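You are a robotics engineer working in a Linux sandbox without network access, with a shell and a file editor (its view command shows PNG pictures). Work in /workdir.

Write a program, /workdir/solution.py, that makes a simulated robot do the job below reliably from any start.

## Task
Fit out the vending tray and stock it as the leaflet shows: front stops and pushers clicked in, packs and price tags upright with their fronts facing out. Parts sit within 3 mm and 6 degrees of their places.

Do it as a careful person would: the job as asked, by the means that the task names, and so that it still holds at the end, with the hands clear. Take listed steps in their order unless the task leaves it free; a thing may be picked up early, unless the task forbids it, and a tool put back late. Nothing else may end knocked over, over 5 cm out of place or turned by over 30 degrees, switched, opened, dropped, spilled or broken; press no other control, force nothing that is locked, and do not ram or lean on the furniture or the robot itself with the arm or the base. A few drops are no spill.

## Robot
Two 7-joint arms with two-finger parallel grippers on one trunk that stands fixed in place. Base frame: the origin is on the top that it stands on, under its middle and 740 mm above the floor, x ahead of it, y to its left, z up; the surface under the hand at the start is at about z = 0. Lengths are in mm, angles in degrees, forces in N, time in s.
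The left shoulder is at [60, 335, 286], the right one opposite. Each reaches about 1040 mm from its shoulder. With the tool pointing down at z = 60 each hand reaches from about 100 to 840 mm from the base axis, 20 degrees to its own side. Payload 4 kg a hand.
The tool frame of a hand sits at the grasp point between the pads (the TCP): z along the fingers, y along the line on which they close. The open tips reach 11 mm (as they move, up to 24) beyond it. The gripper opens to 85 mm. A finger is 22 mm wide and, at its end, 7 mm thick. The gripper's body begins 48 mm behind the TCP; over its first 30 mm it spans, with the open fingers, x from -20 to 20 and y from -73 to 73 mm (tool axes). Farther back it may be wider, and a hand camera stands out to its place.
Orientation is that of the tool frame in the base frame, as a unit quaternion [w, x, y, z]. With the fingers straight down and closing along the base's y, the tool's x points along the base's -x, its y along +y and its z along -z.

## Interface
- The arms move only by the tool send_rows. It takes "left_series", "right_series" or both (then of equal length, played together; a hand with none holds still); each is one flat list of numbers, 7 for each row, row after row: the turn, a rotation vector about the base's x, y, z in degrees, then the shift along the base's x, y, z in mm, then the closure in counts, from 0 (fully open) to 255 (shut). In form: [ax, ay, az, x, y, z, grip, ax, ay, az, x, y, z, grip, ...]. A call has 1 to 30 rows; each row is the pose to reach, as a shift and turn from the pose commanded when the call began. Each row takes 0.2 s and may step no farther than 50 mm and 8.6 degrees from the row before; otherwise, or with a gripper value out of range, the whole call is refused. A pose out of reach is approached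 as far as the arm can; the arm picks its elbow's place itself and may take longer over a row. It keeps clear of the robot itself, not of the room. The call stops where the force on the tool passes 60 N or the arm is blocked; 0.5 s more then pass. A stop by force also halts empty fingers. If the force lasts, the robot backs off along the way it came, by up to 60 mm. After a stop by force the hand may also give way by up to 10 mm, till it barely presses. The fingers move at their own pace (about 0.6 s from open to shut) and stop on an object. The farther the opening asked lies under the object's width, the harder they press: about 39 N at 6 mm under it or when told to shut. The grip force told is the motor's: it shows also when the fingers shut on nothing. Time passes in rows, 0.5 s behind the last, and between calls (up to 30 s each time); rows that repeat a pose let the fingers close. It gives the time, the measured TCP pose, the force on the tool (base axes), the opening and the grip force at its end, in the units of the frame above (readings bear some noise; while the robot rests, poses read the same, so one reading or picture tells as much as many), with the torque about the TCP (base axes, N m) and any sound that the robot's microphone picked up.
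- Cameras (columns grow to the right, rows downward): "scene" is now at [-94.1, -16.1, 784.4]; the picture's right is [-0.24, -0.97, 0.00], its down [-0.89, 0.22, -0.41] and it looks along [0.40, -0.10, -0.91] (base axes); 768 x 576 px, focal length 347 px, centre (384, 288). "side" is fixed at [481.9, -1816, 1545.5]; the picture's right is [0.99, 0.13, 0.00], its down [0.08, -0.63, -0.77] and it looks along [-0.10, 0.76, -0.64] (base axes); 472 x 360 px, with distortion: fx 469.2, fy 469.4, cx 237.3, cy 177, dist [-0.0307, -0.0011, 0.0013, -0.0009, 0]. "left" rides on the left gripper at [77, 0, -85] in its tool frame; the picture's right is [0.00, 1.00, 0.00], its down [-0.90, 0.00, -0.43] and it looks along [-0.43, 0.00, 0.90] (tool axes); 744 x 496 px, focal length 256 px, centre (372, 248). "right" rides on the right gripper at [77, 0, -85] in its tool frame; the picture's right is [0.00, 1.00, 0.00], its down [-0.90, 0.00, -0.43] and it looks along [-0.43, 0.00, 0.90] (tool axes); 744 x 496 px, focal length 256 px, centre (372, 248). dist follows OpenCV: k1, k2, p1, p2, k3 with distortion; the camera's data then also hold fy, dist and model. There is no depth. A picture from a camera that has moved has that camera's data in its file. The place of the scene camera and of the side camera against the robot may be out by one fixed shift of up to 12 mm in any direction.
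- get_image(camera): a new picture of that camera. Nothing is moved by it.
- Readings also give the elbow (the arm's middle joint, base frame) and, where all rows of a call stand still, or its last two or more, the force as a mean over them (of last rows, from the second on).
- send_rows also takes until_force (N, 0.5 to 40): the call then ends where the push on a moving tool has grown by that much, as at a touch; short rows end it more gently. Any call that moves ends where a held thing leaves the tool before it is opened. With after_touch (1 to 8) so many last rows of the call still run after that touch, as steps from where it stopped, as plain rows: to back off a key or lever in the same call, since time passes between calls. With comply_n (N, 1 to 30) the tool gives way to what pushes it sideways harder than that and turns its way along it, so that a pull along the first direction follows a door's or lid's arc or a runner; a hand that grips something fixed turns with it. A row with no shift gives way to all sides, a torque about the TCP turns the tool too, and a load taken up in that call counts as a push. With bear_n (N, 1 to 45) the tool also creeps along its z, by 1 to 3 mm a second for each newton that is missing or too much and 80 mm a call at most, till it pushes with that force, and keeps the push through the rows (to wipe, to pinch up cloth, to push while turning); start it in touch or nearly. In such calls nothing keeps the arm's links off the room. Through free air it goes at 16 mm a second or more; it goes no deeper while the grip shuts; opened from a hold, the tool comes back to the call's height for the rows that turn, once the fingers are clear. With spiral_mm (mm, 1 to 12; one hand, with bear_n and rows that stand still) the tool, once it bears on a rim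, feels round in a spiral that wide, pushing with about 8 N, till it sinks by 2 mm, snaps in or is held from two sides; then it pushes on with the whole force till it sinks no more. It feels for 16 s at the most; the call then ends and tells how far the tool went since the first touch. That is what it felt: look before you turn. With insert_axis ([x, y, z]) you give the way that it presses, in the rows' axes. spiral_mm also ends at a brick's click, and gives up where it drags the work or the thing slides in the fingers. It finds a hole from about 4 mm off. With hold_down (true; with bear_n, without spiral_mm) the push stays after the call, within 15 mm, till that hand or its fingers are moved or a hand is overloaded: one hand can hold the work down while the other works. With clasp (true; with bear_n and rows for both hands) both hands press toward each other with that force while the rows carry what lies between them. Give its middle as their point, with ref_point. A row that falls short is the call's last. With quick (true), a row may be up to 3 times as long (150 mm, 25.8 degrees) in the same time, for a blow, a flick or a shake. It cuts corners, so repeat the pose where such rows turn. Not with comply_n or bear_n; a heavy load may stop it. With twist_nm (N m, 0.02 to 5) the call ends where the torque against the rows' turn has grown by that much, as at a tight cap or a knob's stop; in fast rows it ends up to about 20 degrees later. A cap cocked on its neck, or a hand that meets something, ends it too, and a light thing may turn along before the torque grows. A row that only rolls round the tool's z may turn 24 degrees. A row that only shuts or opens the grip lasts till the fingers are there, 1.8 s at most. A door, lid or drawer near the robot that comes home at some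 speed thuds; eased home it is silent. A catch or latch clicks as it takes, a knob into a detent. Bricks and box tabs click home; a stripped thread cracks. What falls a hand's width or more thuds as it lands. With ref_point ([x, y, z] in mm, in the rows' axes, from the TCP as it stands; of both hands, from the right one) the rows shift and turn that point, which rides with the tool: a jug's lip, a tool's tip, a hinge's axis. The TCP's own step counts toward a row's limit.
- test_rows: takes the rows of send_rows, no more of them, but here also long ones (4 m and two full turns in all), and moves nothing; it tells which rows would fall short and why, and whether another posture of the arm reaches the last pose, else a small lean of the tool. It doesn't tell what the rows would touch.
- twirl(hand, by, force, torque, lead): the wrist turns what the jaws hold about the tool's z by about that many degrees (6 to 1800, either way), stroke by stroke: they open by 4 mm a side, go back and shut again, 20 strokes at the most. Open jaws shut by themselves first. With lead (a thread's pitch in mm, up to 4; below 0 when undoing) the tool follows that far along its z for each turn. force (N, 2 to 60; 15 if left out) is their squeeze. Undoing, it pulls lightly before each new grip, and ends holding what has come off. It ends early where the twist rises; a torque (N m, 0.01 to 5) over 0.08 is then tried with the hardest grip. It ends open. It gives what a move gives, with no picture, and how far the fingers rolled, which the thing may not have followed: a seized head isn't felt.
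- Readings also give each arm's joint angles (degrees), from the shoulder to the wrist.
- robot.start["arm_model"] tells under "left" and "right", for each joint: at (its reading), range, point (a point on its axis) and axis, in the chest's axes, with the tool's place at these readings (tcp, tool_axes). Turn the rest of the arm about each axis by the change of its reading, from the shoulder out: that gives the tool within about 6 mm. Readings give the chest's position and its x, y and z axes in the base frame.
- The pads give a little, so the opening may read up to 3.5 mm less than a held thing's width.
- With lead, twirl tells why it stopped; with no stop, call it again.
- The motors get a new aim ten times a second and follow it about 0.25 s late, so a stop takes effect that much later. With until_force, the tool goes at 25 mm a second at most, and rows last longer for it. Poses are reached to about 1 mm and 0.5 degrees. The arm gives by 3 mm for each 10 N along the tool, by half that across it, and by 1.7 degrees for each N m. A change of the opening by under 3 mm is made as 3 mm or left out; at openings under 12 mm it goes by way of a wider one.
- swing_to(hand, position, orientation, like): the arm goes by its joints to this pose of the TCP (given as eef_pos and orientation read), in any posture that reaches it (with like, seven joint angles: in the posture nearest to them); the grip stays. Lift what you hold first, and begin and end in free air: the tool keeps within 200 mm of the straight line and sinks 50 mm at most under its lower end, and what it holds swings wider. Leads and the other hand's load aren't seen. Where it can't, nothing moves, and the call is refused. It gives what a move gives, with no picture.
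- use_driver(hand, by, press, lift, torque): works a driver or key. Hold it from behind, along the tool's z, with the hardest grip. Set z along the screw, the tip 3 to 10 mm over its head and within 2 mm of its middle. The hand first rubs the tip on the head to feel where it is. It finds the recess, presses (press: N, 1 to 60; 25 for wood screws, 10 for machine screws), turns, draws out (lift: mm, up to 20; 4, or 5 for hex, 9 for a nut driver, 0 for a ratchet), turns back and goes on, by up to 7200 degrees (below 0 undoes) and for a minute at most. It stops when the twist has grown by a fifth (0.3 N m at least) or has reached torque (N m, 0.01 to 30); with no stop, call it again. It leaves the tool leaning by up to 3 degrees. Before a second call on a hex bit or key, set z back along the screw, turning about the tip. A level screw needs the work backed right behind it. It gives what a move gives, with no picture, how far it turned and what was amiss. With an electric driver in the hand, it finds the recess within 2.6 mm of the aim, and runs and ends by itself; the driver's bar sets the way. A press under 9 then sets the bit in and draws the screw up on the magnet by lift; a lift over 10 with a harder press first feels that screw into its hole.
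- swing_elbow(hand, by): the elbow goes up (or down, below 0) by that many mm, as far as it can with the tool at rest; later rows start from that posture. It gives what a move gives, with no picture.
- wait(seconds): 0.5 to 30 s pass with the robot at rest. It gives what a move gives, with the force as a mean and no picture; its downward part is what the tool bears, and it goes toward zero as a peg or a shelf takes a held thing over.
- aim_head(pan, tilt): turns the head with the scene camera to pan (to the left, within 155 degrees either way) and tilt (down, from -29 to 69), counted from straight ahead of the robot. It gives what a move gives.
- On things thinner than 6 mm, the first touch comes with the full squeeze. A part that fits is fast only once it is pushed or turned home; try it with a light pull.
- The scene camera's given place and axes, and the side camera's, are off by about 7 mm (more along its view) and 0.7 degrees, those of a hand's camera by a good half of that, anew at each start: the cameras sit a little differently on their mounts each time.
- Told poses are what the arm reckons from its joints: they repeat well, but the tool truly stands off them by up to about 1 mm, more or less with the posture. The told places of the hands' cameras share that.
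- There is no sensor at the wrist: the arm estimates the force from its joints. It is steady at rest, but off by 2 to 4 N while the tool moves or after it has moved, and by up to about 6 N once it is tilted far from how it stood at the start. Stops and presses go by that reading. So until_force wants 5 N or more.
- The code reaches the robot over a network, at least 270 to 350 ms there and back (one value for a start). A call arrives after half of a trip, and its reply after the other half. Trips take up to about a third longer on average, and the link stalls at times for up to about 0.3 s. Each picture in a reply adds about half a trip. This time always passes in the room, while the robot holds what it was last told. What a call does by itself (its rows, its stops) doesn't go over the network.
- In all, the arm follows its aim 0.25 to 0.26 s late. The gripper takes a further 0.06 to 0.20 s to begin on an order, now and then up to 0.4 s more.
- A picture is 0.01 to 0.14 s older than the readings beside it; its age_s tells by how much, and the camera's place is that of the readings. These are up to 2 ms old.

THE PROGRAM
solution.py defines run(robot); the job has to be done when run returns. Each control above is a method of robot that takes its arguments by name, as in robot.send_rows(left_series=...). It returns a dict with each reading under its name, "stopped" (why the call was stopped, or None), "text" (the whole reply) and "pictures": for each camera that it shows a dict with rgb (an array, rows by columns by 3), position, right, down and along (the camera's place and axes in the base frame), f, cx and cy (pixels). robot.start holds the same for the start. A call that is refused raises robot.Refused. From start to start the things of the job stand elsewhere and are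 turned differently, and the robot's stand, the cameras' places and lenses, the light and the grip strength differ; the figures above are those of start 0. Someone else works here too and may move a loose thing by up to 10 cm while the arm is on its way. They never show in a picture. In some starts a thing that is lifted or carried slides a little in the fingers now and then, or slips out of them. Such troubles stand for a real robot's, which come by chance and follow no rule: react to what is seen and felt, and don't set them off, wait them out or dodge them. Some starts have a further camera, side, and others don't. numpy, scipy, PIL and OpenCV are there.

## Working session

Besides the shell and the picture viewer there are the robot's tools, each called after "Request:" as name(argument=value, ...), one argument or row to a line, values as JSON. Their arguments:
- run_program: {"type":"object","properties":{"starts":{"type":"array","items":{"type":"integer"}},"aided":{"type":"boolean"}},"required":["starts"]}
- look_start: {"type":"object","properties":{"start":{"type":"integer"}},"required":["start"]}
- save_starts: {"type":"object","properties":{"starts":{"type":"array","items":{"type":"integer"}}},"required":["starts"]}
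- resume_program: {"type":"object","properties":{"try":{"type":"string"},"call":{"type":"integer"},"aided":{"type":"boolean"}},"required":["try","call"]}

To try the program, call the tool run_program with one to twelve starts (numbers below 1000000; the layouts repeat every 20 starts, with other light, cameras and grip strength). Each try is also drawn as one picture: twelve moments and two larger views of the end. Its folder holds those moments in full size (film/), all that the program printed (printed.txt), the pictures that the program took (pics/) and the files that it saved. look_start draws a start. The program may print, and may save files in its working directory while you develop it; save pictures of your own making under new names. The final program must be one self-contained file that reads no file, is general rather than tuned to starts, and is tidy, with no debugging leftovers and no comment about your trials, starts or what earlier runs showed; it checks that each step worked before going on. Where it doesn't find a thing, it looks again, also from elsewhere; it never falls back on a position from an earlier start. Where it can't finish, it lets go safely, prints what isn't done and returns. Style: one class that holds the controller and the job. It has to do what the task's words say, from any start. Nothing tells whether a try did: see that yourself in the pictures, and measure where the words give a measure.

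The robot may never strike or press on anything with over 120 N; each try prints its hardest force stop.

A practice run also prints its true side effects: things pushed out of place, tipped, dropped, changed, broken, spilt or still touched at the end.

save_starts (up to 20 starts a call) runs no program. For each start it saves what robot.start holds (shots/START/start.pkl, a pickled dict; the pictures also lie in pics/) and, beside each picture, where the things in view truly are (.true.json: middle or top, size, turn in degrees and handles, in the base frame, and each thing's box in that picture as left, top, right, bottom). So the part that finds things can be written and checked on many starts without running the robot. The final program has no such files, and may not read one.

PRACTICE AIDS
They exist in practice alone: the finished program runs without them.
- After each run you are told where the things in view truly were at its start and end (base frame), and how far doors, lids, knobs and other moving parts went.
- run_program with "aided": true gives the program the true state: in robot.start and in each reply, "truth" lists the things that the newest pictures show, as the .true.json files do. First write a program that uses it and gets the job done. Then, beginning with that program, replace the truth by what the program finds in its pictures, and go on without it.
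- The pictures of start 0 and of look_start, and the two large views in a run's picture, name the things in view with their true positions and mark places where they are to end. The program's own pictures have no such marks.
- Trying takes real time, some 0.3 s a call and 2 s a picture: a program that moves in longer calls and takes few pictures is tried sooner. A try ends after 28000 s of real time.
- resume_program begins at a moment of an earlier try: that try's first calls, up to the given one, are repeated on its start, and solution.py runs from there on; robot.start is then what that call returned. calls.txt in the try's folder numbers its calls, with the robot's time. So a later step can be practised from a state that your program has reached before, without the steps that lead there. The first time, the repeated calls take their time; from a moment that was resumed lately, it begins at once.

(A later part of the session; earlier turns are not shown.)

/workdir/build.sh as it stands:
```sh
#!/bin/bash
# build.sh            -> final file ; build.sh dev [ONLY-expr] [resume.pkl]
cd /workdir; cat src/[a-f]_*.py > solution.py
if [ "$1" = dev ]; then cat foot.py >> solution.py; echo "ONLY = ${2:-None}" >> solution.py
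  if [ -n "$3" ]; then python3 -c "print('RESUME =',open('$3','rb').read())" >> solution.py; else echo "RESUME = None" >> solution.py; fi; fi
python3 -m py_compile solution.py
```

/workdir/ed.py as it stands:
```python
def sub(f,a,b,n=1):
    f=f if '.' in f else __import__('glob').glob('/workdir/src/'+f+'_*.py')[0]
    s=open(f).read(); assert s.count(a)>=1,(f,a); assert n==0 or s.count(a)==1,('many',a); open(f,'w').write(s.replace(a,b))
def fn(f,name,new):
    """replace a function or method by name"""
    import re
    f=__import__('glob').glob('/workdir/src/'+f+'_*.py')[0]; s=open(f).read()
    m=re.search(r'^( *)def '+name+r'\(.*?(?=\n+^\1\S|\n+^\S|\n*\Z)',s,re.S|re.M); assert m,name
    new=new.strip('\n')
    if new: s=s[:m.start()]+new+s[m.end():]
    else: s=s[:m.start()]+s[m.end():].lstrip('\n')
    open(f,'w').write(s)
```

```bash
cd /workdir && sed -n 1720,2122p solution.py
```

```text
                if apart(other.pose, pose)[0] < 220 and not (other.place and other.place.clicks)]
        for spared in near[::-1] if possible(near) else ():
            fewer = [other for other in near if other is not spared]
            near = fewer if possible(fewer) else near
        return sorted(near if possible(near) else [],
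                      key=lambda other: -apply(other.pose, other.shape.points)[:, 2].max())

    def bearing(self, part):
        """The pose to grasp a part at: level if it leans only a little."""
        level = resting(part, part.pose, self.fixtures())
        gap, angle = apart(level, part.pose)
        return level if gap < 7 and angle < 12 else part.pose

    def seatings(self, part, place):
        """For each hand: the cost of each grasp at the place, and the part's pose there."""
        ways = place.pose @ (part.shape.alike[:1] if part.prints else part.shape.alike)
        found = {}
        for hand in SIDE:
            costs = np.array([self.costs_at(hand, part, self.tray @ way, place.clear, (8,))[0] for way in ways])
            found[hand] = costs.min(0) + seating_costs(part), ways[costs.argmin(0)]
        return found

    def transfer(self, part, giver, first, width, seatings):
        """The best grasp for the other hand to take the part over with, and where."""
        grasps, (x, y) = part.shape.grasps, self.tray[:2, 3]
        cost = seatings[OTHER[giver]][0] + hold_costs(part)
        which = np.argsort(cost)[:min(60, np.isfinite(cost).sum())]
        cost = cost[which] + tightness(hands_apart(first, width, grasps.pose[which], grasps.width[which]), 4, 14)
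        spots = [(380, y + SIDE[giver] * 230, 190), (380, y - SIDE[giver] * 230, 190),
                 (x + 50, 0, 220), (x + 50, 0, 300)]
        best = Record(cost=np.inf)
        for k in np.argsort(cost)[:4]:
            if cost[k] + 0.5 < best.cost:
                extra, pose = meeting_place(giver, first, grasps.pose[which[k]], spots, self.obstacles(part))
                if cost[k] + extra < best.cost:
                    best = Record(cost=cost[k] + extra, grasp=which[k], meeting=pose)
        return best

    def plan(self, part, seatings, present=None):
        """The best way to pick this part up for its place, by one hand alone or to be handed over."""
        pose, grasps, options, picks = self.bearing(part), part.shape.grasps, [], {}
        tools = pose @ grasps.pose
        for hand in SIDE:
            cost, opening = self.costs_at(hand, part, pose, HOVER, (14, 8))
            cost += hold_costs(part) + np.linalg.norm(self.tool(hand)[:2, 3] - pose[:2, 3]) / 1000
            if hand == present:
                cost -= 0.5 * akin(tools, self.tool(hand), np.inf, 25) + 0.5 * akin(tools, self.tool(hand), 20, 12)
            picks[hand] = cost, opening
            options += [(np.min(cost + seatings[hand][0]), hand, np.argmin(cost + seatings[hand][0]), False)]
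        for hand, (cost, _) in picks.items():
            left = cost.copy()
            for _ in range(10):
                k = np.argmin(left)
                if left[k] + 5 >= min(options)[0]:
                    break
                options += [(cost[k] + 4 + self.transfer(part, hand, grasps.pose[k], grasps.width[k], seatings).cost,
                             hand, k, True)]
                left[akin(tools, tools[k], 12, 13)] = np.inf
        cost, hand, k, handed = min(options)
        return Record(cost=cost if part.misses < 3 else np.inf, part=part, pose=pose, hand=hand, grasp=k,
                      tool=tools[k], handed=handed, opening=picks[hand][1][k])

    # ------------------------------------------------------------ handling

    def approach(self, plan, seatings):
        """Brings a hand over a part, looking first from above everything and then from close by."""
        part, close, to_read = plan.part, False, seatings is not ANYHOW
        for _ in range(7):
            if np.isinf(plan.cost):
                raise RuntimeError(f"the {part.shape.name} cannot be grasped where it is")
            height = HOVER if close else max(HOVER, CRUISE + 25 - plan.tool[2, 3])
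            self.park(OTHER[plan.hand])
            self.travel(plan.hand, raised(plan.tool, height), plan.opening, close)
            self.refresh(self.look(plan.hand), part)
            if to_read and height == HOVER and not self.missing():
                self.study(part, unread, [direction(part.pose[:, 0]) + way for way in (90, -90)])
                to_read = False
            if self.missing():
                raise RuntimeError(f"a {self.missing()[0].shape.name} is not where it was")
            plan = self.plan(part, seatings, plan.hand)
            gap, angle = apart(self.tool(plan.hand), raised(plan.tool, height))
            close = np.isfinite(plan.cost) and gap < 30 and angle < 20
            if close and height == HOVER:
                return plan
        unsettle(part)
        raise RuntimeError(f"the {part.shape.name} does not stay in one place")

    def grip(self, hand, part, k, pose):
        """Shuts the fingers on a part that stands at pose, gently on a pack, and checks the hold."""
        grasps = part.shape.grasps
        width, opening = grasps.width[k], self.gaps[hand]
        gap = self.set_gap(hand, width - 3 if part.shape in PACKS else max(width - 10, 0))
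        if not max(width - 4, 1) < gap < width + 1.8 or self.state[hand + "_finger_force"] < 4:
            self.set_gap(hand, opening)
            raise RuntimeError(f"the fingers closed to {gap:.1f} mm on a {part.shape.name} {width:.0f} mm wide")
        grip = inverse(self.tool(hand)) @ pose
        nominal = inverse(grasps.pose[k])
        part.grip = shift(*(apply(grip, grasps.contact[k]) - apply(nominal, grasps.contact[k])) * (1, 0, 1)) @ nominal
        part.hand, part.width, part.grasp = hand, width, k

    def pick(self, plan, seatings):
        """Picks a part up; gives the plan as it stands after the close look."""
        plan = self.approach(plan, seatings)
        hand, grasps = plan.hand, plan.part.shape.grasps
        self.travel(hand, raised(plan.tool, HOVER - 4), plan.opening, True)
        try:
            if grasps.depth[plan.grasp] < 8:
                self.feel(hand, raised(plan.tool, 14), 9)
                self.feel(hand, raised(plan.tool, -5), 7, 2.0)
                spare = tip_reach(grasps.width[plan.grasp]) - tip_reach(plan.opening) - 0.5
                self.glide(hand, raised(self.tool(hand), max(spare, 0)))
            else:
                self.feel(hand, plan.tool, 9, 4.0)
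            if (self.tool(hand) - plan.tool)[2, 3] > 3.5:
                raise RuntimeError("the fingers met something on their way down")
            self.grip(hand, plan.part, plan.grasp, plan.pose)
        except RuntimeError:
            self.shunned.append((hand, plan.tool))
            plan.part.misses += 1
            unsettle(plan.part)
            raise
        plan.part.misses, plan.part.fallen = 0, False
        self.glide(hand, raised(self.tool(hand), 45))
        return plan

    def hand_over(self, part, seatings):
        """Passes the held part to the other hand."""
        giver, taker, grasps, width = part.hand, OTHER[part.hand], part.shape.grasps, part.width
        way = self.transfer(part, giver, inverse(part.grip), width, seatings)
        if np.isinf(way.cost):
            raise RuntimeError(f"the {part.shape.name} cannot be handed over as it is held")
        self.travel(giver, way.meeting @ inverse(part.grip), low=True)
        pose = self.tool(giver) @ part.grip
        goal = pose @ grasps.pose[way.grasp]
        self.travel(taker, goal @ shift(z=-60), min(grasps.width[way.grasp] + 16, 85))
        try:
            self.glide(taker, goal @ shift(z=-30))
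            if self.feel(taker, goal, 9):
                raise RuntimeError("the taking hand met something")
            self.grip(taker, part, way.grasp, pose)
        except RuntimeError:
            self.glide(taker, goal @ shift(z=-80))
            raise
        self.set_gap(giver, min(width + 12, 85))
        self.glide(giver, self.tool(giver) @ shift(z=-70))
        self.park(giver)

    def let_go(self, hand):
        part = self.held(hand)
        part.hand, part.pose = None, self.tool(hand) @ part.grip
        part.last = part.pose[:3, 3]
        self.set_gap(hand, min(part.width + 8, 85))
        self.glide(hand, raised(self.tool(hand), 45))

    def put_down(self, hand):
        """Sets the held part down on a free spot of the table, upright if the grip allows it."""
        part, here = self.held(hand), self.tool(hand)
        ways = np.array([rest @ flip @ inverse(part.grip) for rest in part.shape.rests for flip in part.shape.alike])
        depth = -corners(placed(ways, gripper_boxes(part.width)))[..., 2].min((1, 2))
        way = ways[np.argmin(lean_of(ways) + 5 * np.maximum(depth, 0) - 25 * ((ways @ part.grip)[:, 2, 2] > 0.9))]
        tools = np.array([self.bench @ shift(x, y) @ turn("z", yaw) @ way for x in range(-120, 281, 40)
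                          for y in range(-520, 521, 40) for yaw in range(0, 360, 60)])
        spots = tools @ part.grip
        cost = reach_cost(hand, tools) + self.shunning(hand, tools) + 2 * ramp(spots[:, 0, 3], 340, 180)
        cost += np.linalg.norm((tools - here)[:, :2, 3], axis=1) / 400
        cost += 2 * (np.linalg.norm(spots[:, :2, 3] - part.last[:2], axis=1) < 70)
        boxes = self.obstacles(hand=hand)[1:]
        cost += tightness(clearance(placed(tools, self.load(hand)), boxes), 8, 30)
        cost += tightness(clearance(placed(spots, part.shape.boxes), boxes, 80.0), 10, 80)
        goal = tools[np.argmin(cost)]
        self.travel(hand, raised(goal, 45), low=True)
        self.feel(hand, raised(goal, -25), 7, 2.5)
        self.let_go(hand)
        part.set_aside += 1

    def drag(self, part):
        """Draws a part that cannot be grasped away from what lies round it, with the shut fingers on its top."""
        own, boxes = placed(part.pose, part.shape.boxes), self.obstacles(part)
        low, high = corners(own)[..., 2].min(), corners(own)[..., 2].max()
        spot = apply(part.pose, part.shape.middle)
        tools = np.array([shift(*spot[:2], high) @ turn("z", yaw) @ turn("y", 180 + lean) @ shift(z=-tip_reach(0))
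                          for yaw in range(0, 360, 30) for lean in (0, -25, 25)])
        beside, options = boxes[corners(boxes)[..., 2].max(1) > low + 3], []
        for length, way, hand in itertools.product((12, 25, 45), CIRCLE, SIDE):
            path = np.array([shift(*share * length * way) for share in np.linspace(0, 1, 5)])
            room = clearance(placed(path, own), beside)
            if room.min() > min(room[0], 0) - 1:
                hands = placed(path[::2, None] @ tools, gripper_boxes(0))
                gaps = clearance(hands, np.concatenate([boxes, PARKED_ARMS[OTHER[hand]]]), 8.0).min(0)
                cost = (reach_cost(hand, path[::4, None] @ tools).mean(0) + tightness(gaps, 0.8, 6)
                        + lean_of(tools) / 25 - room[-1] / 5 + self.shunning(hand, tools))
                options.append(Record(cost=cost.min(), hand=hand, tool=tools[cost.argmin()], move=path[-1]))
        best = min(options, key=lambda option: option.cost, default=None)
        if not best or np.isinf(best.cost):
            raise RuntimeError(f"the {part.shape.name} can neither be grasped nor drawn clear")
        hand = best.hand
        self.park(OTHER[hand])
        self.travel(hand, raised(best.tool, 30), 0.0)
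        self.feel(hand, shift(z=low - high) @ best.tool, 7, 2.0)
        self.feel(hand, shift(z=-2.5) @ best.move @ self.aims[hand], 18)
        self.glide(hand, raised(self.tool(hand), 50))
        self.shunned.append((hand, best.tool))
        part.pose, part.last, part.misses = None, spot + best.move[:3, 3], 0

    def move_aside(self, part):
        """Takes a part to a free spot of the table, after whatever keeps the fingers from it."""
        first = part
        for _ in range(10):
            plan = self.plan(first, ANYHOW)
            if np.isinf(plan.cost):
                first = (self.blockers(first, plan.pose) or [part])[0]
                if first is part:
                    break
            else:
                vacate(first)
                self.put_down(self.pick(plan, ANYHOW).hand)
                if first is part:
                    return
                first = part
        vacate(part)
        self.drag(part)

    def free_hands(self):
        """Lifts both hands clear and sets down what they hold; a part that is stuck is left where it is."""
        for hand in sorted(SIDE, key=lambda hand: bool(self.held(hand))):
            here = self.tool(hand)
            if here[2, 3] < 140 and self.feel(hand, raised(here, 50), 14, 5.0) and self.held(hand):
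                self.let_go(hand)
            if self.held(hand):
                self.park(OTHER[hand])
                self.put_down(hand)

    # ------------------------------------------------------------ seating

    def stir(self, hand, goal):
        """Rubs the held part round a widening spiral on what it rests on; tells whether it dropped."""
        start = (self.tool(hand) - goal)[:3, 3]
        for arc in np.split(SPIRAL, 8):
            stopped = self.send(hand, [shift(*start + (spot.real, spot.imag, -3.5)) @ goal for spot in arc])
            here = (self.tool(hand) - goal)[:3, 3]
            if here[2] < start[2] - 1.6 or stopped or self.snapped:
                self.send(hand, [shift(*here) @ goal])
                return not stopped
        self.send(hand, [shift(*start) @ goal] * 2)
        return False

    def lower(self, hand, goal, place):
        """Lowers the held part by feel; gives the height over its seat at which it comes to rest."""
        touched = self.feel(hand, raised(goal, place.entry), 8, 4.0)
        for _ in range(5):
            if not touched:
                self.feel(hand, shift(*(self.aims[hand] - goal)[:2, 3], -5) @ goal, 7, 1.5 if place.entry < 30 else 3.0)
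            seated = (self.tool(hand) - goal)[2, 3] < (2.6 if place.clicks else SLIDE)
            if seated or self.snapped or place.shape in PACKS or not self.stir(hand, goal):
                break
            touched = False
        return (self.tool(hand) - goal)[2, 3]

    def press(self, hand):
        """Pushes down, harder step by step, until the part is heard to snap in or the fingers slide."""
        start, rest, force = self.tool(hand), self.state[hand + "_wrist_force"][2], 0.0
        for wanted in (12, 19, 26, 33, 40, 47):
            if self.snapped or (start - self.tool(hand))[2, 3] > SLIDE:
                break
            aim = self.aims[hand]
            if self.send(hand, in_steps([aim, raised(aim, -0.45 * max(wanted - force, 1))], 3.0, 3.0)):
                break
            force = self.state[hand + "_wrist_force"][2] - rest
        self.send(hand, [shift(*(self.tool(hand) - self.aims[hand])[:3, 3]) @ self.aims[hand]])

    def confirm(self, hand, part, place):
        """Checks from one side that the part just let go sits in its place."""
        here = self.tool(hand)
        inward = np.sign((self.tray - here)[:3, 3] @ here[:3, 1])
        self.travel(hand, raised(here @ shift(y=inward * (90 if part.shape is DIVIDER else 45)), 20), low=True)
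        view = self.look(hand)
        self.track_tray(view)
        fault = self.fault([view], part, place)
        if fault:
            unsettle(part)
            self.seek([view], part, [part.pose])
            raise RuntimeError(f"the {part.shape.name} {fault}")

    def seat(self, part, place, seatings):
        """Sets the held part in its place; it is seated once it is heard to click, or seen to sit right.

        A pack comes down at a slant, to pass in front of what stands tall behind it."""
        hand, self.snapped = part.hand, False
        target = seatings[hand][1][part.grasp] @ inverse(part.grip)
        self.travel(hand, raised(self.tray @ target, place.clear), low=True)
        self.track_tray(self.look(hand))
        goal = self.tray @ target
        self.glide(hand, self.tray @ shift(-5 * (part.shape in PACKS), 0, place.clear - 2) @ target)
        if self.lower(hand, goal, place) > SLIDE + 4 * place.clicks and not self.snapped:
            raise RuntimeError(f"the {part.shape.name} does not go into its place")
        if place.clicks:
            self.press(hand)
            if not self.snapped:
                raise RuntimeError(f"the {part.shape.name} does not click in")
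            part.place, place.part = place, part
        self.let_go(hand)
        if not place.clicks:
            self.confirm(hand, part, place)
        part.pose, part.place, place.part = self.tray @ place.pose, place, part

    # ------------------------------------------------------------ the leaflet's steps

    def loose(self):
        return [part for part in self.standing() if not part.place]

    def bring(self, place):
        """Seats the part that is easiest to bring to this place, unless something has to be set aside first:
        what has strayed onto the tray, is in the fingers' way, stands awkwardly or has not shown its print."""
        strays = [part for part in self.loose() if box_distance(
            apply(part.pose, part.shape.middle) * (1, 1, 0), placed(self.tray, TRAY_BOXES[1:2])) < 1]
        if strays:
            return self.move_aside(strays[0])
        parts = [part for part in self.loose() if (part.shape, part.colour) == (place.shape, place.colour)]
        if not parts:
            raise RuntimeError(f"no {place.colour} {place.shape.name} is to be found")
        seatings = self.seatings(parts[0], place)
        if all(np.isinf(costs).all() for costs, _ in seatings.values()):
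            seat = self.tray @ place.pose
            return self.move_aside((self.blockers(parts[0], seat) or by_distance(self.loose(), seat))[0])
        plan = min((self.plan(part, seatings) for part in parts), key=lambda plan: plan.cost)
        if plan.cost >= (np.inf if plan.part.set_aside else self.plan(plan.part, ANYHOW).cost + 7.5):
            return self.move_aside(plan.part)
        plan = self.pick(plan, seatings)
        if plan.handed:
            self.hand_over(plan.part, seatings)
        if unread(plan.part) and plan.part.set_aside < 4:
            return self.put_down(plan.part.hand)
        return self.seat(plan.part, place, seatings)

    def attempt(self, name, step, tries):
        """Tries a step anew after each setback; tells whether it worked."""
        for _ in range(tries):
            try:
                step()
                return True
            except (RuntimeError, self.robot.Refused) as setback:
                print(f"{name}: {setback}")
                self.upset = True
        return False

    def fill(self):
        """Works on the first open place; after a setback the hands are freed and the parts found again first."""
        if self.upset or self.missing():
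            self.free_hands()
            self.search()
            if any(place.part and place.shape in PACKS for place in self.places):
                self.inspect()
            self.upset = False
        for part in filter(unsettled, self.loose()):
            self.study(part, unsettled, [direction(part.last - view.camera[:3, 3]) for view in part.views])
        for place in self.open_places()[:1]:
            self.bring(place)

    def inspect(self):
        """Looks the tray over; a part that two pairs of views show amiss gives up its place."""
        suspects = [place for place in self.places if place.part and not place.clicks]
        for height in (290, 260):
            used = [90.0, -90.0]
            views = [view for _ in range(2) for view in self.view_of(apply(self.tray, (-40, 0, 0)), height, used, 0.4)]
            for view in views:
                self.track_tray(view)
            suspects = [place for place in suspects if views and self.fault(views, place.part, place)]
            if not suspects:
                return
        for part in [place.part for place in suspects]:
            print(f"{part.place.name}: it does not sit right")
            vacate(part)
            unsettle(part)
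            self.seek(views, part, [part.pose])

    def withdraw(self):
        self.free_hands()
        for hand in SIDE:
            self.park(hand)

    def open_places(self):
        return [place for place in self.places if not place.part]

    def stock(self):
        """Fills the open places in the leaflet's order; tells whether all are filled."""
        for _ in range(4 * len(self.places)):
            if not self.open_places():
                return True
            if not self.attempt(self.open_places()[0].name, self.fill, 12):
                break
        return False

    def work(self):
        for _ in range(3 if self.attempt("Survey", self.survey, 3) else 0):
            if not self.stock() or not self.attempt("Inspection", self.inspect, 2) or not self.open_places():
                break
        self.attempt("Withdrawing", self.withdraw, 4)
        undone = "; ".join(place.name for place in self.open_places())
        print(f"Not done: {undone}" if undone else "The tray is fitted out and stocked.")


def run(robot):
    Stocker(robot).work()
```

```bash
cd /workdir && python3 -c "
from ed import *
fn('d','part_mask','')
" && ./build.sh && python3 unused.py && sed -n 654,664p solution.py; cat lg.sh; cat runs/021_start130/printed.txt; grep -n "small pack" runs/021_start130/log.txt | tail -60 | cut -c1-220
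```

```text
class Stocker 1358
unused def run 2117
attrs stored never read set()
def painted(size, outlines_2d):
    image = np.zeros(size, np.uint8)
    for outline in outlines_2d:
        fill(image, outline)
    return image


def part_boxes(parts):
    return np.concatenate([NO_BOXES] + [placed(part.pose, part.shape.boxes) for part in parts])


#!/bin/bash
# lg.sh run start from to [grep]
awk -v a=$3 -v b=$4 '$1>=a && $1<=b' runs/$(printf %03d $1)_start$2/log.txt | sed 's/  */ /g; s/STOP.* \(\[[^]]*\] e \)/STOP \1/; s/\] e \(\[[^]]*\]\)\[[^]]*\]/] e\1/; s/true-est/T-E/' | grep -E "${5:-.}" | cut -c1-150
blue front stop at x -72, y 0: the front stop left the hand
The tray is fitted out and stocked.
cpu 253 clock 1137.7
48: 105.2     note purple small pack [ 174.5 -339.6   37. ] 0v t0 m0.81 sh1.00  -20 -20 -20 
49: 105.2     note purple small pack [ 108.1 -128.6   37. ] 0v t0 m0.88 sh1.00  -20 -20 -20 
50: 105.2     note teal small pack [ 387.7 -308.    37. ] 0v t0 m0.74 sh1.00  0 -20 -20 
51: 105.2     note teal small pack [ 277.3 -254.7   37. ] 0v t0 m0.78 sh1.00  0 -20 -20 
481: 726.1     note teal small pack [ 387.2 -308.    36.1] 0v t3 m0.75 sh1.00  -13 -20 -20 
487: 729.5     note teal small pack [ 385.1 -309.5   36.9] 0v t0 m0.72 sh1.00  -20 -20 -20 
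604: 879.6 == fill ['purple small pack at x -22, y 70'] call 410
610: 887.8     note purple small pack [ 108.3 -127.7   37. ] 0v t0 m0.84 sh1.00  -20 -20 -20 
611: 887.8     note purple small pack [ 174.1 -338.    37. ] 0v t0 m0.80 sh1.00  -20 -20 -20 
615: 892.2     note purple small pack [ 108.5 -127.7   37. ] 0v t0 m0.87 sh1.00  -20 -20 -20 
616: 892.2     note purple small pack [ 174.3 -338.6   37. ] 0v t0 m0.78 sh1.00  -20 -20 -20 
634: 919.2   FIT purple small pack m0.84 sh1.00 [-10 -12  -9] [ 0.5 -0.3 -0. ] 0.2 
635: 919.2 OK purple small pack at x -22, y 70
636: 919.2 == fill ['purple small pack at x -49, y 70'] call 431
641: 928.9     note purple small pack [ 173.8 -339.5   37. ] 0v t0 m0.93 sh1.00  -20 -20 -20 
645: 931.7     note purple small pack [ 173.5 -339.3   37. ] 0v t0 m0.92 sh1.00  -20 -20 -20 
663: 959.2   FIT purple small pack m0.82 sh0.49 [0 0 0] [1.7 0.1 0. ] 0.1 
664: 959.2 OK purple small pack at x -49, y 70
665: 959.2 == fill ['teal small pack at x -22, y -70'] call 451
671: 971.9     note teal small pack [ 276.3 -253.4   37. ] 0v t0 m0.84 sh1.00  -12 -20 -20 
675: 975.8     note teal small pack [ 276.1 -253.2   37. ] 0v t0 m0.84 sh1.00  -20 -20 -20 
693:1002.0   FIT teal small pack m0.66 sh1.00 [-10 -11  -5] [ 0.8  0.7 -0. ] 0.1 
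694:1002.0 OK teal small pack at x -22, y -70
695:1002.0 == fill ['teal small pack at x -49, y -70'] call 472
702:1011.4     note teal small pack [ 386.4 -308.8   37. ] 0v t0 m0.80 sh1.00  -20 -20 -20 
707:1014.6     note teal small pack [ 386.5 -308.9   37. ] 0v t0 m0.81 sh1.00  -20 -20 -20 
719:1035.6 == fill ['teal small pack at x -49, y -70'] call 487
723:1042.2     note teal small pack [ 446.  -248.1   37. ] 0v t0 m0.84 sh1.00  -20 -20 -20 
728:1046.3     note teal small pack [ 446.2 -248.    37. ] 0v t0 m0.82 sh1.00  -20 -20 -20 
747:1073.7   FIT teal small pack m0.81 sh0.91 [-9 -8 -6] [-0.5  0.7  0. ] 0.3 
748:1073.7 OK teal small pack at x -49, y -70
791:1128.3   FIT purple small pack m0.85 sh0.80 [-5 -2  3] [ 0.1  0.  -0. ] 0.2 
792:1128.3   FIT purple small pack m0.88 sh0.91 [-7 -5 -3] [1.1 0.4 0. ] 0.1 
793:1128.3   FIT teal small pack m0.82 sh0.79 [-6 -1 -4] [0.7 0.9 0. ] 0.2 
794:1128.3   FIT teal small pack m0.79 sh0.89 [-4 -4 -1] [0.6 0.9 0. ] 0.2 
```

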